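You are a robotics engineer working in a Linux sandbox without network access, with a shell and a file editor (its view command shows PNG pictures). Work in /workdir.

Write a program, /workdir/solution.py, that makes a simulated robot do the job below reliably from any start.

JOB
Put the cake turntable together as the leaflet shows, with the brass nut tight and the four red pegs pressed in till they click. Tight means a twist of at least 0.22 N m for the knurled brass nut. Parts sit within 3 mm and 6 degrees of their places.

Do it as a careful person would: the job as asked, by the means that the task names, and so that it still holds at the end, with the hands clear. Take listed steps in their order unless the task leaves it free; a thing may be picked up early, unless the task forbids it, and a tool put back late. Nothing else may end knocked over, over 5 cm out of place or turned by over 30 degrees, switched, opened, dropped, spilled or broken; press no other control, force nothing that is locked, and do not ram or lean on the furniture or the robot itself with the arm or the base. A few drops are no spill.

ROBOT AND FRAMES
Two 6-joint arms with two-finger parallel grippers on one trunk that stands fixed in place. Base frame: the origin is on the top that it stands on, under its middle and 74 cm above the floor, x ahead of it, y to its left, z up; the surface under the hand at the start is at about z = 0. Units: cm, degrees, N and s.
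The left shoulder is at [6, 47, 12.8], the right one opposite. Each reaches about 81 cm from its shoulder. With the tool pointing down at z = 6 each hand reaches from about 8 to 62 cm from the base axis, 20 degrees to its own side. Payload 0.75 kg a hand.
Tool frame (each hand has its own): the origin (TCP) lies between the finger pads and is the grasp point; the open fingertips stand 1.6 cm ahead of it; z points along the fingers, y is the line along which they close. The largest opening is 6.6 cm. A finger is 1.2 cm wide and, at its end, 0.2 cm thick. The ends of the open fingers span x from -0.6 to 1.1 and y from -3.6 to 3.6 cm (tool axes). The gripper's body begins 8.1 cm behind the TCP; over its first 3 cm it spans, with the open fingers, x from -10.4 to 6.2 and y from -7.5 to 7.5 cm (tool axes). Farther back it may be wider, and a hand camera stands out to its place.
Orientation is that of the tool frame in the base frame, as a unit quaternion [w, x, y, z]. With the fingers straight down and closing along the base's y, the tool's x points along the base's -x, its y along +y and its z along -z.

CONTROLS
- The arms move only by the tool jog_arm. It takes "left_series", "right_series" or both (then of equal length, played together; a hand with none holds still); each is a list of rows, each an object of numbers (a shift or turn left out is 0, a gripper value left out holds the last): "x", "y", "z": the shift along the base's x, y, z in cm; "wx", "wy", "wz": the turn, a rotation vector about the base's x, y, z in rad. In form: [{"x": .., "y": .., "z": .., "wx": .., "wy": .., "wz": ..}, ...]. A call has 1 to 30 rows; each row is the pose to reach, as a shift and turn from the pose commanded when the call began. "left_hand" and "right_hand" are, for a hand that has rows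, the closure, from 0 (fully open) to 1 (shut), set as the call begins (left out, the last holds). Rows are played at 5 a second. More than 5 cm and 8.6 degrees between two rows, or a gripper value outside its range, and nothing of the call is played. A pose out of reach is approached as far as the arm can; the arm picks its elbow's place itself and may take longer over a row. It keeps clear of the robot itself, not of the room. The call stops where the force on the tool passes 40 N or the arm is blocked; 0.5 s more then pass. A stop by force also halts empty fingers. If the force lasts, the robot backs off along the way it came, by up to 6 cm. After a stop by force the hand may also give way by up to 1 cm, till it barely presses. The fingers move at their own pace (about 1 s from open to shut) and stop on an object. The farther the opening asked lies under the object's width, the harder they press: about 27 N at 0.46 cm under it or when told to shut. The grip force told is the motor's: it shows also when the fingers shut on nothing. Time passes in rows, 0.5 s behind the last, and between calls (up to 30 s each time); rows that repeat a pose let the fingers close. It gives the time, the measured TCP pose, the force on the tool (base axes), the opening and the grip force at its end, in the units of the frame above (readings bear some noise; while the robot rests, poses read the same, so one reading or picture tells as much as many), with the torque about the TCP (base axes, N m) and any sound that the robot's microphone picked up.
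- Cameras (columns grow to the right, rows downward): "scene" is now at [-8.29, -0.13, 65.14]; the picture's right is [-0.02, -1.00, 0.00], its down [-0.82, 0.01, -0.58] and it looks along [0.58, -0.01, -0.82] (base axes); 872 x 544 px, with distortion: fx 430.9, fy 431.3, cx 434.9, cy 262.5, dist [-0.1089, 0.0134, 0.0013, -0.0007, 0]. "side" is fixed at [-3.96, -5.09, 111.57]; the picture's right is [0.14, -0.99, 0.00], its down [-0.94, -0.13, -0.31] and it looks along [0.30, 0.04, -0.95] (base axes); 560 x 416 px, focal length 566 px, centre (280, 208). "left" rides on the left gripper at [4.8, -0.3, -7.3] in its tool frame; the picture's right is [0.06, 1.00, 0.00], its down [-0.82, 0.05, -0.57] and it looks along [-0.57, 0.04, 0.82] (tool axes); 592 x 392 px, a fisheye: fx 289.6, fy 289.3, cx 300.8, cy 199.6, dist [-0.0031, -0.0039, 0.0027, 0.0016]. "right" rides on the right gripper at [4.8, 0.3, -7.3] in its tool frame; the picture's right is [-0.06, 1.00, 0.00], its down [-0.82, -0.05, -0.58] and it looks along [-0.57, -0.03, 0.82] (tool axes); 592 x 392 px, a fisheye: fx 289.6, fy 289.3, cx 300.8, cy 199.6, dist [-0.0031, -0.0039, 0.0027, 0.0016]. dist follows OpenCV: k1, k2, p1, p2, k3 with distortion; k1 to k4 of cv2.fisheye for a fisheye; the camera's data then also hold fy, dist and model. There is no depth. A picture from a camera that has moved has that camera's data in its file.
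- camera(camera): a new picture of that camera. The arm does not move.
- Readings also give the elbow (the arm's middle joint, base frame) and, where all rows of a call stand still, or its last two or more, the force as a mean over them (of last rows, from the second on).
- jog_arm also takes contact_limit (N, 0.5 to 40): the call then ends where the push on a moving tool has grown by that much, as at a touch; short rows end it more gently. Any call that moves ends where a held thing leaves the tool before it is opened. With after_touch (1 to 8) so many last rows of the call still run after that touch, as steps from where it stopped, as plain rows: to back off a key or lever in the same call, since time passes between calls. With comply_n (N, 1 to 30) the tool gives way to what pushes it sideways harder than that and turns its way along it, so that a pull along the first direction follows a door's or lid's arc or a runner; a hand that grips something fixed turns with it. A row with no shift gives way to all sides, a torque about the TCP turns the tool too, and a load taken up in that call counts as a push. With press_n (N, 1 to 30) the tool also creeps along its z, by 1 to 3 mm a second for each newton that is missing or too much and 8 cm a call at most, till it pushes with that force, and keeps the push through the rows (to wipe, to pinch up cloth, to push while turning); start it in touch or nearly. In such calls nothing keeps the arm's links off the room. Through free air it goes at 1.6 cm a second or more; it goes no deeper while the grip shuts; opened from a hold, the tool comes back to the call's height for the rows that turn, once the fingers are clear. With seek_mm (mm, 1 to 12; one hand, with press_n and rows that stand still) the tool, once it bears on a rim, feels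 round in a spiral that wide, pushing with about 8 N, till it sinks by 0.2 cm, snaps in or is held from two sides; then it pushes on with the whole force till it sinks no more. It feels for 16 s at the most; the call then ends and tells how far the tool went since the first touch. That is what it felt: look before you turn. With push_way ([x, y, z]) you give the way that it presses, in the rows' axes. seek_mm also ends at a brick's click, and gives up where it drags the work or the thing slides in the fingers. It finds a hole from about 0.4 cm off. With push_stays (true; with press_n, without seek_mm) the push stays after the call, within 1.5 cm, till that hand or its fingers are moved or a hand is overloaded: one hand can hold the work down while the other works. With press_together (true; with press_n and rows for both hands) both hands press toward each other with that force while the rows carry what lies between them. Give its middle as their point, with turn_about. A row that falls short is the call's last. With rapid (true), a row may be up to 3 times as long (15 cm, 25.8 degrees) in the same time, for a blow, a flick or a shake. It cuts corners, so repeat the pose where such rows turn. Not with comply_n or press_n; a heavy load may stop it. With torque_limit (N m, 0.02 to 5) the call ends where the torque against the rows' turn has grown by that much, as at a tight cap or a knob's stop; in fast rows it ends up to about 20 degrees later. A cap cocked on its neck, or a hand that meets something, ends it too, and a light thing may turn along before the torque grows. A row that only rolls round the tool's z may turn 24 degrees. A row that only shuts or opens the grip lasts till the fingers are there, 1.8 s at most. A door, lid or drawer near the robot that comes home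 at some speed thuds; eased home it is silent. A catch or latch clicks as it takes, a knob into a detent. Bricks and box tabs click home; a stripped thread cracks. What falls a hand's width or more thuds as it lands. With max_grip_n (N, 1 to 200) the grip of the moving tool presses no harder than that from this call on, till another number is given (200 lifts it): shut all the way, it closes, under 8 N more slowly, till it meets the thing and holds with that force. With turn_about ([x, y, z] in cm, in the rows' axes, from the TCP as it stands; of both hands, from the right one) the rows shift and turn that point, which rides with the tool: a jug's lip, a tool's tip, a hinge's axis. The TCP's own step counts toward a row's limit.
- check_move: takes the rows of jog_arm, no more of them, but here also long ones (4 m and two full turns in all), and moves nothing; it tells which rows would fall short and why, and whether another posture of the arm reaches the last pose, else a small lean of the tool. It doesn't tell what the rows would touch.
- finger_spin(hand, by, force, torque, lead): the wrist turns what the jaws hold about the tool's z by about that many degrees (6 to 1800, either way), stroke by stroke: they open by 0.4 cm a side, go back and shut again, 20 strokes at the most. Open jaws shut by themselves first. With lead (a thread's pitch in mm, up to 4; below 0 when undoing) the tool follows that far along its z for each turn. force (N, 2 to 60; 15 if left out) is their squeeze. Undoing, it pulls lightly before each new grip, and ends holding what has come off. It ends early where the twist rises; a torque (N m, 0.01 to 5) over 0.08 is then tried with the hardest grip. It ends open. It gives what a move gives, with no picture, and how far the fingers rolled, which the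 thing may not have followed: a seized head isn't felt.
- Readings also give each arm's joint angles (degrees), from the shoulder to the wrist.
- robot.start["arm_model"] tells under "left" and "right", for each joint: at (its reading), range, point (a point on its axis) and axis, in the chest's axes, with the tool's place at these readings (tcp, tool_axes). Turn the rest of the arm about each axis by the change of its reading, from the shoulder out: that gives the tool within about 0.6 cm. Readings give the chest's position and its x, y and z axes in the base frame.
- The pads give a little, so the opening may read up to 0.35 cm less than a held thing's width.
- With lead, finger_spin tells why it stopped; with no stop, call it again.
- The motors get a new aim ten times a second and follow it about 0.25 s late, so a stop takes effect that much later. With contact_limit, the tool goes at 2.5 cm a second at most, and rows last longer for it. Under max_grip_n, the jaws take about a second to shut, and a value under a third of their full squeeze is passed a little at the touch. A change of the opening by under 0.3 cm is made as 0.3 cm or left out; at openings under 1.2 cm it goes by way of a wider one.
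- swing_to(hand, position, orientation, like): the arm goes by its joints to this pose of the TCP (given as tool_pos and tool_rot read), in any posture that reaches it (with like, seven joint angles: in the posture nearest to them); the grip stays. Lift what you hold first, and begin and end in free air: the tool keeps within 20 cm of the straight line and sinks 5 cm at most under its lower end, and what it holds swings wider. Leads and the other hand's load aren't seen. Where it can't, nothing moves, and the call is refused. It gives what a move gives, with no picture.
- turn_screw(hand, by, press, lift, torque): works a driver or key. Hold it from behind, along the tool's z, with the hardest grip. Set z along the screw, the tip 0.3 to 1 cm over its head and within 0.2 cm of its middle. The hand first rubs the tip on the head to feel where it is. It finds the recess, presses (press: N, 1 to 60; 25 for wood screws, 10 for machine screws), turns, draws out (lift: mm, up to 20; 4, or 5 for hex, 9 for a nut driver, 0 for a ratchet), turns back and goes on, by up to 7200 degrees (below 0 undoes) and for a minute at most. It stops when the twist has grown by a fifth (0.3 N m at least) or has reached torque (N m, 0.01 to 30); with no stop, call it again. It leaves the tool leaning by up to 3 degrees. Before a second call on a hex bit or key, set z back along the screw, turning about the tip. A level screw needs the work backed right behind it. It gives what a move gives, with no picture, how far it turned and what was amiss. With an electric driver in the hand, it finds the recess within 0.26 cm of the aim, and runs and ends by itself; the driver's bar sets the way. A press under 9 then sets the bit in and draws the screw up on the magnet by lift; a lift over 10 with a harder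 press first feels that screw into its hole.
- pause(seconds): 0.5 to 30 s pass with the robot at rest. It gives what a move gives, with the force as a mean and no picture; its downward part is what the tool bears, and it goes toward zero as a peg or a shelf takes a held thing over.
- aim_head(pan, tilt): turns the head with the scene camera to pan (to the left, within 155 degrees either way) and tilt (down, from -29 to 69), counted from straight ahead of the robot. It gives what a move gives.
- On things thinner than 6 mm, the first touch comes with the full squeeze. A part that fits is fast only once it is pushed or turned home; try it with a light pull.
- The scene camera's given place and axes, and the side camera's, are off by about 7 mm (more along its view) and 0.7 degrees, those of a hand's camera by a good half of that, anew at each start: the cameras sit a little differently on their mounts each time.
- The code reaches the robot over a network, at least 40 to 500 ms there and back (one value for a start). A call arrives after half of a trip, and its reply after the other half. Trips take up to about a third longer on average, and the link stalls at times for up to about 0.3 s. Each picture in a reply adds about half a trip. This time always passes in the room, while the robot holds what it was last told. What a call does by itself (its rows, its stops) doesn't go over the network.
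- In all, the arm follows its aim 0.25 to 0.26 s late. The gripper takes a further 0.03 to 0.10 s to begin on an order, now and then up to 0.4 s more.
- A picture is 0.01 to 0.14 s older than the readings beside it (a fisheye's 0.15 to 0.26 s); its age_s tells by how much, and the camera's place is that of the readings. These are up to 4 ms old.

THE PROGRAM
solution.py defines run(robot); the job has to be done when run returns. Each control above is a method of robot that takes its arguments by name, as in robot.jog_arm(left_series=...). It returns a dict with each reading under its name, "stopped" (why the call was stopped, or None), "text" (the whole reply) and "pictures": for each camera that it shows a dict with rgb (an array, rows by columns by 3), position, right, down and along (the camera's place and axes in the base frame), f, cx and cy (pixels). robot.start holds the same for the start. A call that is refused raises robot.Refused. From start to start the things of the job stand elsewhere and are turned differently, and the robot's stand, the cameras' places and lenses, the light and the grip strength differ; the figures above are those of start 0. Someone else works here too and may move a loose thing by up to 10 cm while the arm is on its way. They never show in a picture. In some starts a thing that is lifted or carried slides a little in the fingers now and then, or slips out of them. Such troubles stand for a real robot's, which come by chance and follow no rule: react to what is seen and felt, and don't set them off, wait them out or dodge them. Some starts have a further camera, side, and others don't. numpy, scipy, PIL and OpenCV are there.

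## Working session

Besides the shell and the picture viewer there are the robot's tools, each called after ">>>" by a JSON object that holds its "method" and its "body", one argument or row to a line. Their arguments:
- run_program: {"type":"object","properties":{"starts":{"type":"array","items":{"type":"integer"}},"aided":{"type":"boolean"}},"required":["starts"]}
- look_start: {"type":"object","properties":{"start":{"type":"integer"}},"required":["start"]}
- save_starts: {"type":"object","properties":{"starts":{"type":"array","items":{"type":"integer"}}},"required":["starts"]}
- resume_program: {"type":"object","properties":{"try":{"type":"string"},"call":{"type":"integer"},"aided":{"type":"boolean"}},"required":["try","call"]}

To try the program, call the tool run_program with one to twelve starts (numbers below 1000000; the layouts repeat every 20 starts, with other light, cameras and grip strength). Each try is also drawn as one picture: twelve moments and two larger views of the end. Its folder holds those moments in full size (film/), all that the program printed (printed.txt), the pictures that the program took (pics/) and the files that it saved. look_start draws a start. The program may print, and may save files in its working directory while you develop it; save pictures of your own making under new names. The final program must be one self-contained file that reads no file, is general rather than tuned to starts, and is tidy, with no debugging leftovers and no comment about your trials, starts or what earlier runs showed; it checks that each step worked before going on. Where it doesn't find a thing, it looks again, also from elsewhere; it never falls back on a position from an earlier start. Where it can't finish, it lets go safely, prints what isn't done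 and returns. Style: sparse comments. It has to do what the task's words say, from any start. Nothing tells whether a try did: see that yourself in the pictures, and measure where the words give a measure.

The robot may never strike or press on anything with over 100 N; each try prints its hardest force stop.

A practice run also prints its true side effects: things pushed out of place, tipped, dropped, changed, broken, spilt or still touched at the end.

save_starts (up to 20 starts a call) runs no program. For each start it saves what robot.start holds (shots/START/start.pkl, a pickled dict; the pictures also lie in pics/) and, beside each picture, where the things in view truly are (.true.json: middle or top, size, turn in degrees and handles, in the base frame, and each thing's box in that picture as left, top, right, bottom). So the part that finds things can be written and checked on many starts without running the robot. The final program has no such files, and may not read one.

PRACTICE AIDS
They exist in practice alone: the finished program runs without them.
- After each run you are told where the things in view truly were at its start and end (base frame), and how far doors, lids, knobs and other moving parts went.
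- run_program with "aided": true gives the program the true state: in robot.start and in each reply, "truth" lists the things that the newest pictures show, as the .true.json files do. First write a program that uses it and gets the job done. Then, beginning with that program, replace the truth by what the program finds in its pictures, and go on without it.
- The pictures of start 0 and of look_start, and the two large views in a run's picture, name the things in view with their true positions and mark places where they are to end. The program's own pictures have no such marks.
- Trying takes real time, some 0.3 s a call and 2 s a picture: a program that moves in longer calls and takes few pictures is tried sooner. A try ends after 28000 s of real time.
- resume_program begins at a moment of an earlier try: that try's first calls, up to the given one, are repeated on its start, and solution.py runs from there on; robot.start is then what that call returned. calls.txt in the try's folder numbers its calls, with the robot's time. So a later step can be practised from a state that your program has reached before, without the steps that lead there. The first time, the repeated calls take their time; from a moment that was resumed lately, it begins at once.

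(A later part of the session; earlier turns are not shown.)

```bash
cd /workdir && ls && wc -l src/* build.py && cat build.py && cat src/dev.py 2>/dev/null || cat dev.py
```

```text
an1.py
an2.py
an3.py
b1.py
b2.py
b3.py
base0.py
build.py
bundle.py
dev.py
dig.py
kin.py
lib.py
m1.png
m2.png
mont.py
pics
runs
said.txt
shots
solution.py
src
src_v1
start0
t_pl.py
t_plan.py
t_scene.py
vis0.py
x1.py
x2.py
   85 src/a_geometry.py
  241 src/b_vision.py
  220 src/c_shapes.py
   47 src/d_survey.py
  341 src/e_arm.py
  636 src/f_job.py
   13 build.py
 1583 total
"""build.py final            -> tidy solution.py
   build.py dev [x.py] [try_dir state_name]  -> practice solution.py (x.py may override STEPS/experiment)"""
import sys,glob,re,base64,zlib
src=''.join(open(f).read() for f in sorted(glob.glob('src/*.py')))
clean=''.join(l for l in src.splitlines(True) if not l.rstrip().endswith('#dev'))
open('lib.py','w').write(clean)
if sys.argv[1]=='final': open('solution.py','w').write(clean)
else:
    out=src+'\n\n'+open('dev.py').read()
    for a in sys.argv[2:]:
        if a.endswith('.py'): out+='\n\n'+open(a).read()
        elif a.endswith('.pkl'): out+='\n_STATE='+repr(base64.b64encode(zlib.compress(open(a,'rb').read())))+'\n'
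    open('solution.py','w').write(out)
import pickle as _pk,base64 as _b64,zlib as _zl,traceback as _tb,re as _re
np.set_printoptions(precision=2,suppress=True,linewidth=200)
_OUT=open('said.txt','w',buffering=1)
def note(*a): print(*a,file=_OUT)
_LOG=[];_FITS=[];_JOB=[None];_STATEOF=lambda:{k:copy.copy(getattr(_JOB[0],k)) for k in('in_rack','in_base','in_stand','in_platter','done')};_STATE=None
class _Spy:
    def __init__(s,robot): s._r=robot; s.start=robot.start; s.Refused=robot.Refused; s.n=0; s.truth=robot.start.get('truth'); s.t=0; s.pictures=0
    def __getattr__(s,name):
        f=getattr(s._r,name)
        def call(**kw):
            r=f(**kw); s.n+=1; s.pictures+=name=='camera'
            if r.get('truth') is not None: s.truth=r['truth']
            s.t=r.get('time',s.t)
            _LOG.append(dict(n=s.n,name=name,kw=kw,r={k:v for k,v in r.items() if k not in('pictures',)}))
            extra=[l for l in r['text'].split('\n') if l and not l.startswith(('left','right','chest','head','time','taken','stops so far'))]
            if extra or r['stopped']: note('   #',s.n,name,[e.replace('; the commanded pose is now the measured one','') for e in extra or [r['stopped']]])
            return r
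        return call
_SPY=[None]
def say(*a):
    if a and isinstance(a[0],str) and a[0][:3].isupper(): print(f'[{_SPY[0].n}]',*a)
    note(f'[{_SPY[0].n} {_SPY[0].t:.0f}s]',*[round(float(x),2) if isinstance(x,(float,np.floating)) else x for x in a])
def show(p): return f'{p[:3,3]} rv{np.degrees(rotvec(p[:3,:3])).round(1)}'
def off(a,b): return difference(a,b)*[1,1,1,57.3,57.3,57.3]
def truth(word,near=None,within=3):
    t=[(x['centre'],x['yaw'],x['tilt']) for x in (_SPY[0].truth or []) if word in x['name']]
    return [x for x in t if near is None or length(np.array(x[0][:2])-near[:2])<within]
def snap(view,name,*pairs):
    im=cv2.resize(np.clip(255*(view.rgb/255)**.8,0,255).astype(np.uint8)[:,:,::-1],None,fx=2,fy=2,interpolation=cv2.INTER_CUBIC)
    for shape,pose in pairs:
        pts,tg,n,found=view.matches(shape,pose,2.5);px=view.project(pts)
        for p,t,f in zip(px,tg,found): cv2.circle(im,tuple(((p+.5)*2).astype(int)),2,(255,0,255) if f and length(p-t)<1 else (0,0,255),-1)
    _FITS.append(dict(n=_SPY[0].n,name=name,number=getattr(view,'number',None),camera=view.pose,hand=getattr(view,'hand',None),poses=[p for _,p in pairs],blind=cv2.imencode('.png',(view.blind>.5).astype(np.uint8))[1],state=_STATEOF()))
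    cv2.putText(im,f'{_SPY[0].n} {name}',(8,30),0,1,(0,255,0),2)
    cv2.imwrite(f'v{_SPY[0].n:04d}_{name}.jpg',im,[1,85])
def _plain(o,skip): return {k:v for k,v in vars(o).items() if k not in skip}
def checkpoint(job,name):
    st=dict(n=_SPY[0].n,job=_plain(job,('robot','left','right','arms')),
            arms=[dict(_plain(a,('robot','rays','reply','chain')),chain=vars(a.chain)) for a in job.arms],lens=job.lens_for_dev)
    _pk.dump(st,open(f's{_SPY[0].n:04d}_{name}.pkl','wb'));say('=====',name)
def _restore(spy):
    st=_pk.loads(_zl.decompress(_b64.b64decode(_STATE)));spy.n=st['n']
    job=Job.__new__(Job);vars(job).update(st['job']);job.robot=spy;arms=[]
    for d,lens in zip(st['arms'],st['lens']):
        a=Arm.__new__(Arm);c=Chain.__new__(Chain);vars(c).update(d['chain']);vars(a).update(d);a.chain=c;a.robot=spy;a.reply=spy.start
        v=View.__new__(View);v.centre,v.focal,shape=lens;v.blind=np.zeros(shape);a.rays=v.rays();arms.append(a)
    job.left,job.right=job.arms=tuple(arms)
    return job
def experiment(job): job.assemble()
def run(robot):
    spy=_Spy(robot);_SPY[0]=spy
    try:
        if _STATE: job=_restore(spy)
        else:
            job=Job(spy);job.lens_for_dev=[(v.centre,v.focal,v.blind.shape) for v in (View(robot.start['pictures'][s]) for s in('left','right'))]
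        _JOB[0]=job;experiment(job)
    except Exception: note(_tb.format_exc());print(_tb.format_exc()[-250:])
    finally: _pk.dump(_LOG,open('log.pkl','wb'));_pk.dump(_FITS,open('fits.pkl','wb'))
```

```bash
cd /workdir && cat src/a_geometry.py src/e_arm.py
```

```text
"""Assembles the cake turntable: base, eight rollers, cover, nut, spindle, platter, four pegs."""
import copy
import itertools

import cv2
import numpy as np
from scipy.spatial.transform import Rotation

X, Y, Z = np.eye(3)
DOWN = np.diag([-1.0, 1.0, -1.0])


class Failed(Exception):
    """A step could not be finished."""


def turn(axis, degrees):
    return spin(np.radians(degrees) * np.asarray(axis, float))


def spin(vector):
    return cv2.Rodrigues(np.asarray(vector, float))[0]


def rotvec(matrix):
    return Rotation.from_matrix(matrix).as_rotvec()


def frame(position=(0, 0, 0), rotation=np.eye(3)):
    pose = np.eye(4)
    pose[:3, :3], pose[:3, 3] = rotation, position
    return pose


def inverse(pose):
    return frame(-pose[:3, :3].T @ pose[:3, 3], pose[:3, :3].T)


def carry(pose, points):
    return np.asarray(points, float) @ pose[:3, :3].T + pose[:3, 3]


def shifted(pose, by):
    return frame(pose[:3, 3] + by, pose[:3, :3])


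def nudged(pose, change):
    return frame(pose[:3, 3] + change[:3], spin(change[3:]) @ pose[:3, :3])


def difference(pose, origin):
    return np.r_[pose[:3, 3] - origin[:3, 3], rotvec(pose[:3, :3] @ origin[:3, :3].T)]


def upright(position, yaw=0.0):
    return frame(position, turn(Z, yaw))


def leaning(position, heading, lean):
    """A hand that points down and, by lean, along heading; its camera is on the low side."""
    return frame(position, turn(Z, heading) @ turn(Y, -lean) @ DOWN)


def yaw_of(pose):
    return float(np.degrees(np.arctan2(pose[1, 0], pose[0, 0])))


def tilt_of(pose):
    return float(np.degrees(np.arccos(np.clip(pose[2, 2], -1, 1))))


def wrap(angle, period=360.0):
    return (angle + period / 2) % period - period / 2


def length(vectors):
    return np.linalg.norm(vectors, axis=-1)


def unit(vectors):
    return vectors / (length(vectors)[..., None] + 1e-12)


def gap(a, b):
    return float(length(a[:2, 3] - b[:2, 3]))


# The fingertips' middle in the tool frame.
TIP = frame((.42, 0, 1.6))
# A joint that moves rests this far (degrees) behind its aim, and sags by SAG.
PLAY = np.radians([.17, .85, .55, .15, .3, .3])
SAG = np.radians([0, 0, .6, 0, -.1, 0])
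FULL_OPENING = 6.6
# N m for each degree that the last joint lags behind its aim.
WRIST_SPRING = .175
# The elbow may stand out this far to the right of the right shoulder, where the wall is.
ELBOW_ROOM = 9


class Chain:
    """Kinematics of one arm, from its shoulder to the fingertips' middle."""

    def __init__(self, start, side):
        model = start['arm_model'][side]
        points = np.array(model['point']) + start['chest position']
        self.shoulder, elbow, wrist = points[1], points[3], points[5]
        self.upper, self.fore = length(elbow - self.shoulder), length(wrist - elbow)
        self.hand = length(np.array(model['tcp']) + start['chest position'] - wrist)
        self.to_wrist = inverse(TIP)[:3, 3] - self.hand * Z

    def wrist(self, pose):
        return carry(pose, self.to_wrist)

    def slack(self, pose):
        return self.upper + self.fore - length(self.wrist(pose) - self.shoulder)

    def cramped(self, pose):
        """Whether the folded arm would swing its elbow too far out to the right."""
        waist, lift = self.solve(pose, np.zeros(6))[:2]
        return self.shoulder[1] < 0 and (6.5 - self.upper * np.sin(lift)) * np.sin(waist) + 4 * np.cos(waist) > ELBOW_ROOM

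    def forward(self, q):
        waist = spin(q[0] * Z)
        fore = waist @ spin((q[1] + q[2]) * Y)
        wrist = self.shoulder + self.upper * (waist @ spin(q[1] * Y))[:, 2] + self.fore * fore[:, 2]
        rotation = fore @ spin(q[3] * Z) @ spin(q[4] * Y) @ spin(q[5] * Z)
        return frame(wrist - rotation @ self.to_wrist, rotation)

    def solve(self, pose, near):
        way = self.wrist(pose) - self.shoulder
        cosine = (way @ way - self.upper ** 2 - self.fore ** 2) / (2 * self.upper * self.fore)
        elbow = np.arccos(np.clip(cosine, -1, 1))
        waist = np.arctan2(way[1], way[0])
        lift = (np.arctan2(length(way[:2]), way[2])
                - np.arctan2(self.fore * np.sin(elbow), self.upper + self.fore * np.cos(elbow)))
        rest = (spin(waist * Z) @ spin((lift + elbow) * Y)).T @ pose[:3, :3]
        options = [np.array([waist, lift, elbow, np.arctan2(s * rest[1, 2], s * rest[0, 2]),
                             s * np.arccos(np.clip(rest[2, 2], -1, 1)), np.arctan2(s * rest[2, 1], -s * rest[2, 0])])
                   for s in SIDES]
        return min(options, key=lambda q: abs(q[3] - near[3]) + abs(q[4] - near[4]))

    def jacobian(self, q):
        pose = self.forward(q)
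        return np.stack([difference(self.forward(q + 1e-5 * e), pose) / 1e-5 for e in np.eye(6)], 1)


class Arm:
    """One arm with its camera. Poses are those of the fingertips' middle, corrected by what it has seen."""

    def __init__(self, robot, side):
        self.robot, self.side = robot, side
        self.chain = Chain(robot.start, side)
        self.joints = np.radians([0, 0, 0, 0, 90, 0])
        self.take(robot.start)
        self.lag = -SAG
        self.offsets, self.doubt = np.zeros(6), np.eye(6) * np.radians(1.5) ** 2
        view = View(robot.start['pictures'][side])
        self.rays = view.rays()
        self.mount = inverse(self.chain.forward(self.joints)) @ view.pose
        self.last_measured = self.joints
        self.seen, self.scene_shift = {}, None
        self.part = self.held = self.origin = None

    def take(self, reply):
        w, x, y, z = reply[self.side + '_tool_rot']
        tool = frame(reply[self.side + '_tool_pos'], Rotation.from_quat([x, y, z, w]).as_matrix())
        self.joints = self.chain.solve(tool @ TIP, self.joints)
        self.opening = reply[self.side + '_opening']
        self.force = np.array(reply[self.side + '_contact_force'])
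        self.twist = reply[self.side + '_wrist_torque'][2]
        self.reply = reply
        return reply

    @property
    def pose(self):
        return self.chain.forward(self.joints + self.offsets)

    def solve(self, pose, near=None):
        return self.chain.solve(pose, self.joints if near is None else near) - self.offsets

    def reaches(self, pose, slack=.8):
        q = self.chain.solve(pose, np.radians([0, 0, 0, 0, 90, 0])) - self.offsets
        elbow, _, bend, roll = np.degrees(q[2:])
        return self.chain.slack(pose) > slack and elbow < 153 and 20 < bend < 121 and abs(roll) < 166 and not self.chain.cramped(pose)

    def within_reach(self, pose, slack=.6):
        """The pose, leant about the fingertips as far as it takes to reach it."""
        axis = unit(np.cross(pose[:3, 3] - self.chain.shoulder, Z))
        for _ in range(90):
            outward = (self.chain.slack(pose) < slack) - int(self.chain.cramped(pose))
            if not outward:
                break
            pose = frame(pose[:3, 3], turn(axis, .5 * outward) @ pose[:3, :3])
        return pose

    def lean_for(self, place, heading, least, usual=25, slack=4):
        """The lean nearest to least that leaves the arm neither straight nor cramped; None if there is none."""
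        for lean in range(least, -36, -5) if self.chain.cramped(leaning(place, heading, least)) else range(least, 36, 5):
            if self.reaches(leaning(place, heading, lean), slack if lean < usual else 1):
                return lean
        return None

    def heading(self, place):
        way = place[:2] - self.chain.shoulder[:2]
        return float(np.degrees(np.arctan2(way[1], way[0])))

    def play(self, aims, opening=None, free=True, **options):
        """Plays rows of joint aims and keeps track of how far the joints lag behind them."""
        origin = self.chain.forward(self.joints + self.lag) @ inverse(TIP)
        changes = [difference(self.chain.forward(aim) @ inverse(TIP), origin) for aim in aims]
        options[self.side + '_series'] = [dict(zip(('x', 'y', 'z', 'wx', 'wy', 'wz'), map(float, c))) for c in changes]
        if opening is not None:
            options[self.side + '_hand'] = float(np.clip(1 - opening / FULL_OPENING, 0, 1))
        before = expected = self.joints
        for aim in aims:
            expected = np.clip(expected, aim + SAG - PLAY, aim + SAG + PLAY)
        reply = self.take(self.robot.jog_arm(**options))
        went = self.joints - before
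        if reply['stopped'] or 'press_n' in options:
            self.lag = np.sign(went) * PLAY - SAG
        elif free:
            slipped = (abs(expected - before) < 1e-6) & (abs(went) > np.radians(.25))
            self.lag = np.where(slipped, np.sign(went) * PLAY - SAG, aims[-1] - expected)
        else:
            self.lag = aims[-1] - self.joints
        return reply

    def route(self, start, goal, near, step):
        """Joint rows along which the fingertips run straight and the hand rolls the way its joint allows."""
        roll = self.solve(goal, near)[5] - near[5]
        swing = rotvec(goal[:3, :3] @ spin(-roll * Z) @ start[:3, :3].T)
        way, angle = goal[:3, 3] - start[:3, 3], length(swing + roll * start[:3, 2])
        count = int(np.ceil(max(length(way) / step, np.degrees(angle) / min(6.5, 3 * step), 1)))
        shares = np.arange(1, count + 1) / count
        if count > 2:
            shares = np.r_[.35 / count, shares[:-1], 1 - .3 / count, 1]
        rows = []
        for share in shares:
            pose = frame(start[:3, 3] + share * way, spin(share * swing) @ start[:3, :3] @ spin(share * roll * Z))
            near = self.solve(self.within_reach(pose, .4), near)
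            rows.append(near)
        return rows

    def move(self, *goals, step=3.2, opening=None, free=True, **options):
        rows, start = [self.joints], self.pose
        for goal in goals:
            rows += self.route(start, goal, rows[-1], step)
            start = goal
        while len(rows) > 1:
            batch, rows = rows[:25], rows[24:]
            aims, lag, anchor = [], self.lag, batch[0]
            for row in batch[1:]:
                going = abs(row - anchor) > np.radians(.08)
                lag = np.where(going, np.sign(row - anchor) * PLAY - SAG, lag)
                anchor = np.where(going, row, anchor)
                aims.append(anchor + lag)
            aims = self.spaced(aims)
            for first in range(0, len(aims), 30):
                if self.play(aims[first:first + 30], opening, free, **options)['stopped']:
                    return False
        return True

    def travel(self, goal, clear, **options):
        """Goes to a pose by way of a height that is clear of everything."""
        ends = (self.pose, goal) if gap(self.pose, goal) > 2.5 else ()
        above = [self.within_reach(shifted(end, (clear - end[2, 3]) * Z)) for end in ends if end[2, 3] < clear - .3]
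        if not self.move(*above, goal, **options):
            raise Failed(f'the {self.side} arm was stopped on its way')

    def spaced(self, aims):
        """The aims with rows put in wherever a step would be too long for the robot."""
        rows = [self.joints + self.lag]
        for aim in aims:
            change = difference(self.chain.forward(aim), self.chain.forward(rows[-1]))
            count = int(np.ceil(max(length(change[:3]) / 4.5, np.degrees(length(change[3:])) / 8.2, 1)))
            rows += list(np.linspace(rows[-1], aim, count + 1)[1:])
        return rows[1:]

    def correct(self, goal, tolerance, point=(0, 0, 0), pace=1.0, **options):
        """One short move of a point that rides with the hand; joints that would have to unstick are spared."""
        across, up, degrees = tolerance
        scale = 1 / np.r_[across, across, up, np.radians([degrees] * 3)]
        miss = difference(goal @ frame(point), self.pose @ frame(point))
        jacobian = self.chain.jacobian(self.joints + self.offsets)
        jacobian[:3] += np.cross(jacobian[3:].T, self.pose[:3, :3] @ point).T
        jacobian *= scale[:, None]
        choices = []
        for used in itertools.product((False, True), repeat=6):
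            used = np.array(used)
            columns = jacobian * used
            change = np.linalg.solve(columns.T @ columns + np.eye(6) / np.radians(4) ** 2, columns.T @ (miss * scale))
            lag = np.where(used, np.sign(change) * PLAY - SAG, self.lag)
            risk = (np.radians(.03) * used + .15 * abs(lag - self.lag)) * length(jacobian.T)
            choices.append((np.sum((miss * scale - jacobian @ change) ** 2) + np.sum(risk ** 2), change, lag))
        _, change, lag = min(choices[1:], key=lambda choice: choice[0])
        count = min(int(length(miss[:3]) / pace) + 1, 20)
        shares = np.r_[np.arange(1, count + 1) / count, 1]
        return self.play(self.spaced([self.joints + lag + share * change for share in shares]), **options)

    def settle(self, goal, tolerance=(.06, .2, 1.5), point=(0, 0, 0), tries=6):
        """Corrects till the point is within tolerance: cm across, cm in height, degrees."""
        for attempt in range(tries + 1):
            miss = difference(goal @ frame(point), self.pose @ frame(point))
            if np.all(np.array([length(miss[:2]), abs(miss[2]), np.degrees(length(miss[3:]))]) < tolerance):
                return True
            if attempt == tries or self.correct(goal, tolerance, point)['stopped']:
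                return False

    def grip(self, opening, rows=2, **options):
        self.play([self.joints + self.lag] * rows, opening, free=False, **options)
        return self.opening

    def sink(self, goal, point, pace=.4):
        """Goes down to a goal without leaning on what is in the way; tells how far above it the hand stays."""
        self.correct(goal, (.05, .15, 2.5), point, pace, free=False)
        return float((carry(self.pose, point) - carry(goal, point))[2])

    def press(self, force, rows=2, **options):
        return self.play([self.joints + self.lag] * rows, press_n=force, push_way=[0, 0, -1], **options)

    def roll(self, to, pace, **options):
        """Turns the last joint alone to an angle, by pace degrees a row."""
        aim = self.joints + self.lag
        change = np.radians(to) - aim[5]
        count = int(np.ceil(abs(np.degrees(change)) / pace))
        aims = [aim + change * (k + 1) / count * np.eye(6)[5] for k in range(count)]
        for first in range(0, count, 30):
            if self.play(aims[first:first + 30], free=False, **options)['stopped']:
                return False
        return True

    def tighten(self, twist):
        """Winds the last joint up in small steps till it bears a twist; False if the thing keeps turning."""
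        for _ in range(8):
            if self.twist > twist:
                break
            self.roll(np.degrees(self.joints + self.lag)[5] + np.clip((twist + .04 - self.twist) / WRIST_SPRING, .4, 5), 1.5)
            say('tighten', np.degrees(self.joints[5]), self.twist)  #dev
        self.lag[5] = np.radians(self.twist / WRIST_SPRING)
        return self.twist > twist

    def haul(self, shift):
        """Drags what the hand holds across the table, leading it by as much as it takes."""
        goal = self.pose[:3, 3] + shift
        for _ in range(int(length(shift)) + 8):
            miss = (goal - self.pose[:3, 3]) * [1, 1, 0]
            if miss @ unit(shift) < .3 or self.opening < .5:
                break
            change = self.solve(shifted(self.pose, miss * min(1, 1.2 / length(miss)))) - self.joints
            if self.play([self.joints + self.lag + share * change for share in (.33, .67, 1)], free=False)['stopped']:
                break
            say('haul', goal - self.pose[:3, 3], self.force, self.opening)  #dev
        self.relax()

    def relax(self):
        """Takes the aim back to where the hand is, so that it stops pushing."""
        aim = self.joints + np.clip(self.lag + SAG, -.5 * PLAY, .5 * PLAY) - SAG
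        self.play(self.spaced([aim]), free=False)

    def look(self):
        view = View(self.robot.camera(camera=self.side)['pictures'][self.side])
        view.joints = self.joints + self.offsets
        view.number = _SPY[0].pictures  #dev
        view.hand = self.chain.forward(view.joints)
        view.pose = view.hand @ self.mount
        view.blind[(self.rays[..., 2] < np.cos(np.radians(60))) | self.finger_mask()] = 1
        return view

    def finger_mask(self):
        eye, mask = self.mount[:3, 3], False
        for s in SIDES:
            near, far = (np.array([x, s * (self.opening / 2 - .1), .04]) for x in (.57, -.5))
            inside = np.array([-.3, s * (self.opening / 2 + .6), -2.5]) - eye

            def within(point, way):
                normal = np.cross(point - eye, way)
                return self.rays @ (np.sign(normal @ inside) * normal @ self.mount[:3, :3]).astype(np.float32) > 0

            mask |= (within(near, far - near) & within(far, (-.367, s * .104, -1))
                     & (within(near, (.22, s * .457, -1)) | within(np.array([1.6, 0, -4]), Y)))
        return mask

    def calibrate(self):
        """Finds where the camera truly sits, from the open fingers' outline."""
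        view = View(self.robot.camera(camera=self.side)['pictures'][self.side])
        view.pose = self.mount
        fingers = finger_shape(self.opening)
        fit = view.search(lambda eye: fingers, frame(), (1.3, 1.0, 1.6), (1, 1, 1, .3, .3, .5), tries=6)
        if fit.good(.7):
            self.mount = inverse(fit.pose) @ self.mount
        return fit.good(.7)

    def measure(self, view, shape, guess, span=0.0, yaws=(0,)):
        """Fits a thing that lies level at the guess's height, and corrects the joints' offsets by it."""
        guess = upright(guess[:3, 3], yaw_of(guess))
        jacobian = self.chain.jacobian(view.joints)
        lever = guess[:3, 3] - view.hand[:3, 3]
        rows = np.vstack([jacobian[2] + np.cross(jacobian[3:].T, lever)[:, 2], jacobian[3:5]])
        drift = np.radians(.05) + .008 * length((view.joints - self.last_measured)[:5])
        doubt = self.doubt + np.eye(6) * drift ** 2
        before = rows @ doubt @ rows.T + np.diag([.15, np.radians(.4), np.radians(.4)]) ** 2
        up, roll, pitch = np.sqrt(np.diag(before))
        spread = (span + .5, span + .5, up, np.degrees(roll), np.degrees(pitch), 3 + span + np.ptp(yaws))
        fit = view.search(shape, guess, (span, span, min(1.5 * up, 2)), spread, yaws) if span else view.refine(shape, guess, spread)
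        if fit.good():
            gain = doubt @ rows.T @ np.linalg.inv(before)
            change = -gain @ difference(fit.pose, guess)[2:5]
            known = np.linalg.inv(np.linalg.inv(before) + np.linalg.inv(fit.doubt[2:5, 2:5]) - np.diag(1 / np.diag(before)))
            self.doubt = doubt - gain @ (before - known) @ gain.T
            self.offsets, view.joints = self.offsets + change, view.joints + change
            self.last_measured = view.joints
            correction = self.chain.forward(view.joints) @ inverse(view.hand)
            view.hand, view.pose, fit.pose = correction @ view.hand, correction @ view.pose, correction @ fit.pose
        return fit

    def inspect(self, view, shape, held, spread, span):
        """Fits a thing between the fingers, in the hand's frame."""
        close = copy.copy(view)
        close.pose = self.mount
        return close.search(shape, held, span, spread)

    def holds(self, part):
        return abs(self.opening + .1 - part.width) < .3

    def heard(self, sound):
        return sound in str(self.reply.get('heard'))
```

```bash
cd /workdir && sed -n 1,330p src/f_job.py
```

```text
# Height of the fingertips at which a hand passes over everything.
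CLEAR = 13.5
# The twist read at the wrist when the nut counts as tight, in N m; the wrist's friction is part of it.
TIGHT = .43


class Job:
    def __init__(self, robot):
        self.robot = robot
        self.left, self.right = self.arms = Arm(robot, 'left'), Arm(robot, 'right')
        self.scene = {}
        self.in_rack, self.in_base = set(range(8)), set()
        self.in_stand, self.in_platter = set(range(5)), set()
        self.done = []
        self.clear = CLEAR
        self.heights = {'base': BASE_TOP, 'rack': RACK_TOP, 'stand': STAND_TOP, 'cover': MAT + COVER_PLATE,
                        'nut': MAT + NUT, 'platter': MAT + PLATTER}

    def shape(self, name):
        if name == 'cover' and name in self.done:
            return lambda eye: covered_shape(eye, 'nut' in self.done, 'spindle' in self.done)
        return {'base': lambda eye: base_shape(eye, self.in_base), 'rack': lambda eye: rack_shape(eye, self.in_rack),
                'stand': lambda eye: stand_shape(eye, self.in_stand), 'cover': cover_shape, 'nut': nut_shape,
                'platter': lambda eye: platter_shape(eye, self.in_platter)}[name]

    def park(self, *arms):
        for arm in arms or self.arms:
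            home = frame((29, .96 * arm.chain.shoulder[1], 22), DOWN)
            if gap(arm.pose, home) > 4:
                arm.travel(home, self.clear + 3)

    def survey(self, *names):
        self.park()
        view = View(self.robot.camera(camera='scene')['pictures']['scene'])
        for name in names:
            fit = find_in_scene(view, name, self.shape(name), self.heights[name])
            say('scene', name, show(fit.pose), fit.seen, fit.share)  #dev
            if not fit.good(.6):
                raise Failed(f'the {name} is not to be seen')
            self.scene[name] = fit.pose
            for arm in self.arms:
                arm.seen.pop(name, None)

    def where(self, arm, name):
        """A thing's pose as this arm knows it."""
        pose = arm.seen.get(name)
        if pose is None:
            pose = shifted(self.scene[name], 0 if arm.scene_shift is None else arm.scene_shift)
        return upright((*pose[:2, 3], self.heights[name]), yaw_of(pose))

    def spot(self, arm, name, view=None):
        """Measures a thing with a hand's camera; None if it is not where it should be."""
        view = view or arm.look()
        guess, fresh = self.where(arm, name), name not in arm.seen
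        fit = arm.measure(view, self.shape(name), guess, 2.2 if fresh else .8)
        if not fit.good():
            fit = arm.measure(view, self.shape(name), guess, 4, (-8, 0, 8))
        say(arm.side, name, show(fit.pose), fit.seen, fit.share, np.degrees(arm.offsets).round(1))  #dev
        snap(view, name, (self.shape(name), fit.pose))  #dev
        if not fit.good():
            return None
        if fresh and gap(fit.pose, guess) < 3:
            for other in self.arms:
                if other is arm or other.scene_shift is None:
                    other.scene_shift = (fit.pose - self.scene[name])[:3, 3] * [1, 1, 0]
        arm.seen[name] = fit.pose
        return fit.pose

    def approach(self, arm, name, grasp, heights, opening, tolerance=(.12, .15, 2)):
        """Comes down to a grasp on a thing in steps, looking at each; gives the last view."""
        level = 0
        for _ in range(len(heights) + 8):
            pose = arm.seen[name] if level else self.where(arm, name)
            goal = arm.within_reach(shifted(grasp(pose), heights[level] * Z))
            if level:
                arm.move(goal, step=1.2, opening=opening)
                say('miss', off(goal, arm.pose))  #dev
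            else:
                arm.travel(goal, self.clear, opening=FULL_OPENING)
            if not heights[level]:
                arm.settle(goal, tolerance)
            view = arm.look()
            found = self.spot(arm, name, view)
            if found is None:
                self.survey(name)
                level = 0
            elif gap(found, pose) > (.3 if not heights[level] else 2.5):
                level = max(level - 1, 0)
            elif level == len(heights) - 1:
                return view
            else:
                level += 1
        raise Failed(f'the hand could not be brought to the {name}')

    def prepare(self):
        self.robot.aim_head(pan=0, tilt=55)
        self.park()
        for arm in self.arms:
            for roll in (0, 30, -30, 60):
                if roll:
                    arm.roll(roll, 20)
                if arm.calibrate():
                    break
        self.survey(*self.heights)

    def relocate(self, arm, name, pose):
        """Notes that an arm has brought a thing to a new place."""
        self.scene[name] = shifted(pose, -arm.scene_shift)
        for other in self.arms:
            other.seen.pop(name, None)
        arm.seen[name] = pose

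    def obstacles(self, arm):
        """Upright cylinders around all things, by name: x, y, radius, top."""
        def at(pose, radius, top):
            return (*pose[:2, 3], radius, top)

        base, rack, stand = (self.where(arm, name) for name in ('cover' if 'cover' in self.done else 'base', 'rack', 'stand'))
        things = {'base': [at(base, BASE_RADIUS, BASE_TOP + 1.3), at(base, HUB_RADIUS, BASE_TOP + SPINDLE_TOP)],
                  'rack': [at(rack @ rack_slot(k), 2.4, RACK_TOP + 1.3 * (k in self.in_rack)) for k in np.arange(0, 7.1, .5)],
                  'stand': [at(stand @ frame(y * Y), 1.7, STAND_TOP) for y in np.arange(-10, 10.1, 2)]
                  + [at(stand @ stand_slot(k), PEG_RADIUS, STAND_TOP + stand_slot(k)[2, 3]) for k in self.in_stand]}
        for name, radius in (('cover', BASE_RADIUS), ('nut', NUT_RADIUS), ('platter', PLATTER_RADIUS)):
            if name not in self.done:
                things[name] = [at(self.where(arm, name), radius, self.heights[name])]
        if 'platter' in self.done:
            things['base'].append(at(base, PLATTER_RADIUS, PLATTER_TOP + PEG_HEAD))
        return things

    def room(self, things, hand, opening):
        """How far a hand stays from the nearest of some obstacles."""
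        points, things = carry(hand, hand_points(opening))[:, None], np.vstack(list(things.values()))
        return float(np.maximum(length(points[..., :2] - things[:, :2]) - things[:, 2], points[..., 2] - things[:, 3]).min())

    def plan_slide(self):
        """The arm and shift that bring the base where both arms reach it; an arm is strong only along itself."""
        here, things = self.where(self.left, 'base')[:3, 3], self.obstacles(self.left)
        things = np.vstack([circles for name, circles in things.items() if name != 'base'])

        def crowding(spots):
            room = length(spots[:, None, :2] - things[:, :2]) - things[:, 2] - BASE_RADIUS
            return np.maximum(1.7 - room.min(1), 0) ** 2

        def cost(spots):
            left, right = (length((spots - arm.chain.shoulder)[:, :2]) for arm in self.arms)
            return np.maximum(abs(left - 52) - 1.8, 0) ** 2 + .25 * np.maximum(right - 62, 0) ** 2 + 3 * crowding(spots)

        best = (cost(here[None])[0] - 1.5, None, None)
        for arm, skew, sign in itertools.product(self.arms, (-12, -6, 0, 6, 12), SIDES):
            shifts = np.arange(1, 12, .25)[:, None] * (turn(Z, arm.heading(here) + skew) @ X * sign)
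            costs = cost(here + shifts) + 5 * np.maximum.accumulate(crowding(here + shifts) - crowding(here[None]) > 1)
            costs += .03 * length(shifts) + .01 * abs(skew)
            if costs.min() < best[0]:
                best = (costs.min(), arm, shifts[costs.argmin()])
        return best[1:]

    def place_base(self):
        for _ in range(5):
            self.watch(self.left, 'base')
            arm, shift = self.plan_slide()
            if arm is None:
                return
            here = self.where(arm, 'base')[:3, 3]
            far = max((here, here + shift), key=lambda place: length(place - arm.chain.shoulder))
            for skew in (55, 45, 30, 0):
                heading = arm.heading(here) - np.sign(arm.chain.shoulder[1]) * skew
                lean = arm.lean_for(far + 2 * Z, heading, 15, 35, 6)
                if lean is not None and arm.reaches(leaning(far + 2 * Z, heading, lean), 3):
                    break
            if lean is None:
                raise Failed('the base is out of reach')
            self.park(self.other(arm))
            self.approach(arm, 'base', lambda base: leaning(carry(base, .8 * Z), heading, lean) @ frame(-lean / 90 * X),
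                          (6, 3, 0), 5.5, (.25, .3, 3))
            if gap(self.where(arm, 'base'), frame(here)) < 2.5:
                start = arm.pose
                arm.grip(0)
                say('drag', arm.side, shift, heading, lean, arm.opening)  #dev
                arm.haul(shift)
                arm.seen['base'] = shifted(arm.seen['base'], (arm.pose - start)[:3, 3] * [1, 1, 0])
                arm.grip(FULL_OPENING)
            arm.move(shifted(arm.pose, 5 * Z))
            if self.spot(arm, 'base') is None:
                self.survey('base')
            else:
                self.relocate(arm, 'base', arm.seen['base'])
        raise Failed('the base could not be brought within reach')

    def other(self, arm):
        return self.right if arm is self.left else self.left

    def watch(self, arm, name):
        """Sets a hand where its camera overlooks a thing."""
        def vantage(pose):
            heading = arm.heading(pose[:3, 3])
            return leaning(pose[:3, 3] + turn(Z, heading) @ (-12, 0, 14), heading, 30)

        if gap(self.other(arm).pose, self.where(arm, name)) < 22:
            self.park(self.other(arm))
        self.approach(arm, name, vantage, (1,), FULL_OPENING)

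    def take(self, arm, part, held, *lift):
        """Shuts the hand on a part and lifts it."""
        arm.origin = arm.pose, arm.opening
        arm.grip(0)
        arm.move(*lift or [arm.within_reach(shifted(arm.pose, 3 * Z))], step=1)
        arm.part, arm.held = part, held
        say('width', part.name, arm.opening, show(held))  #dev
        if not arm.holds(part):
            self.put_back(arm)
            raise Failed(f'the {part.name} was not caught')

    def release(self, arm, opening, *retreat):
        arm.relax()
        arm.part = None
        arm.grip(opening)
        arm.move(*retreat or [arm.within_reach(shifted(arm.pose, 3.5 * Z))], step=1.5)

    def put_back(self, arm):
        """Sets down what a hand holds where it was taken from."""
        pose, opening = arm.origin
        if arm.opening > .3:
            arm.travel(shifted(pose, 1.5 * Z), self.clear, step=2)
            arm.settle(shifted(pose, 1.5 * Z), (.1, .3, 2), tries=3)
            arm.sink(pose, np.zeros(3))
        self.release(arm, opening)

    def check_hold(self, arm):
        if not arm.holds(arm.part):
            raise Failed(f'the {arm.part.name} left the hand')

    def sight(self, arm, name):
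        """Measures a held part and the thing under it in one picture."""
        self.check_hold(arm)
        view, part = arm.look(), arm.part
        fit = arm.inspect(view, part.shape, arm.held, part.shift, (.4, .15, .4))
        if not fit.good(.75, 15):
            fit = best_of([fit] + [arm.inspect(view, part.shape, frame(arm.held[:3, 3], turn(Y, pitch) @ arm.held[:3, :3]),
                                               (.6, .1, .6, 2, 8, 2), (1, .15, 1)) for pitch in (0, -15, 15)])
            arm.held = fit.pose
        say('held', off(fit.pose, arm.held), fit.seen, fit.share, arm.opening)  #dev
        snap(view, 'held', (part.shape, view.hand @ fit.pose))  #dev
        view.hide(view.hand @ fit.pose, *part.hulls)
        pose = self.spot(arm, name, view)
        if pose is None:
            self.survey(name)
            raise Failed(f'the {name} was not where it had been')
        return pose, fit.pose

    def aim(self, arm, name, home, hover, tolerance=.06):
        """Carries a part over its place on a thing and lines it up; gives the hand's final pose and the part's hold."""
        above = arm.within_reach(shifted(home(self.where(arm, name), arm.held), (hover + 2) * Z))
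        if gap(arm.pose, above) > 2.5 or arm.pose[2, 3] < above[2, 3] - 2:
            arm.travel(above, self.clear + 1)
        for step in range(5):
            pose, held = self.sight(arm, name)
            goal, point = home(pose, held), held[:3, 3]
            miss = carry(goal, point) - carry(arm.pose, point)
            say('to go', miss)  #dev
            if not step:
                arm.move(shifted(goal, (hover + .2) * Z), step=1)
            arm.settle(shifted(goal, hover * Z), (tolerance, .2, 1.5), point, 4)
            say('settled', carry(goal, point) - carry(arm.pose, point))  #dev
            if step and length(miss[:2]) < .25:
                break
        self.check_hold(arm)
        return goal, held

    def insert(self, arm, goal, point, depth, force=5):
        """Lowers a part that meets its hole's rim depth above its place, feeling for the hole if it has to."""
        first = max(depth - 1.0, 0)
        above = arm.sink(shifted(goal, first * Z), point, .25) + first
        say('insert', depth, above, carry(goal, point) - carry(arm.pose, point), arm.force)  #dev
        if above > depth - .3:
            arm.press(force, seek_mm=4)
        else:
            arm.sink(shifted(goal, -.2 * Z), point)
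        say('inserted', carry(goal, point) - carry(arm.pose, point), arm.force)  #dev
        if (carry(arm.pose, point) - carry(goal, point))[2] > .9:
            self.withdraw(arm, depth)

    def withdraw(self, arm, height):
        arm.relax()
        arm.move(arm.within_reach(shifted(arm.pose, height * Z)), step=.6)
        raise Failed(f'the {arm.part.name} did not go in')

    def sits(self, view, shape, seat, share=.65):
        """Whether a picture shows a part in its seat."""
        fit = view.refine(shape, seat, (.1, .1, .06, .5, .5, 2), reaches=(5, 4, 3, 2.5))
        say('sits', off(fit.pose, seat), fit.seen, fit.share)  #dev
        snap(view, 'sits', (shape, fit.pose))  #dev
        return fit.good(share, 12) and length((fit.pose - seat)[:3, 3]) < .3

    def roller_grasp(self, arm, seat):
        """Heading and lean with which an arm reaches a roller's seat, or None."""
        natural = arm.heading(seat[:3, 3])
        heading = natural + wrap(yaw_of(seat) + 90 - natural, 180)
        lean = arm.lean_for(seat[:3, 3] + 3.6 * Z, heading, 10)
        return None if lean is None else (heading, lean)

    def pick_roller(self, arm):
        slot = min(self.in_rack)
        heading, lean = self.roller_grasp(arm, self.where(arm, 'rack') @ rack_slot(slot))

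        def grasp(rack):
            square = heading + wrap(yaw_of(rack) + 90 - heading, 180)
            return leaning((rack @ rack_slot(slot))[:3, 3], square, lean) @ frame((0, 0, -.6 - abs(lean) / 130))

        view = self.approach(arm, 'rack', grasp, (7, 2.5, 0), 3.0)
        seat = arm.seen['rack'] @ rack_slot(slot)
        if not self.sits(view, sunk_roller, seat):
            say('NOT IN RACK')  #dev
        self.take(arm, ROLLER_PART, frame(carry(inverse(view.hand), seat[:3, 3]) * [1, 0, 1], turn(Z, 90)))
        self.in_rack.discard(slot)

    def seat_roller(self, arm, k):
        heading, lean = self.roller_grasp(arm, self.where(arm, 'base') @ pocket(k))

        def home(base, held):
            square = heading + wrap(yaw_of(base @ pocket(k)) + 90 - heading, 180)
            return leaning((base @ pocket(k))[:3, 3], square, lean) @ frame(-held[:3, 3])

        goal, held = self.aim(arm, 'base', home, 2.5)
        above = arm.sink(goal, held[:3, 3])
        if above > .6:
            above = arm.sink(goal, held[:3, 3])
        say('down', above, carry(goal, held[:3, 3]) - carry(arm.pose, held[:3, 3]), arm.force)  #dev
        if above > 1:
```

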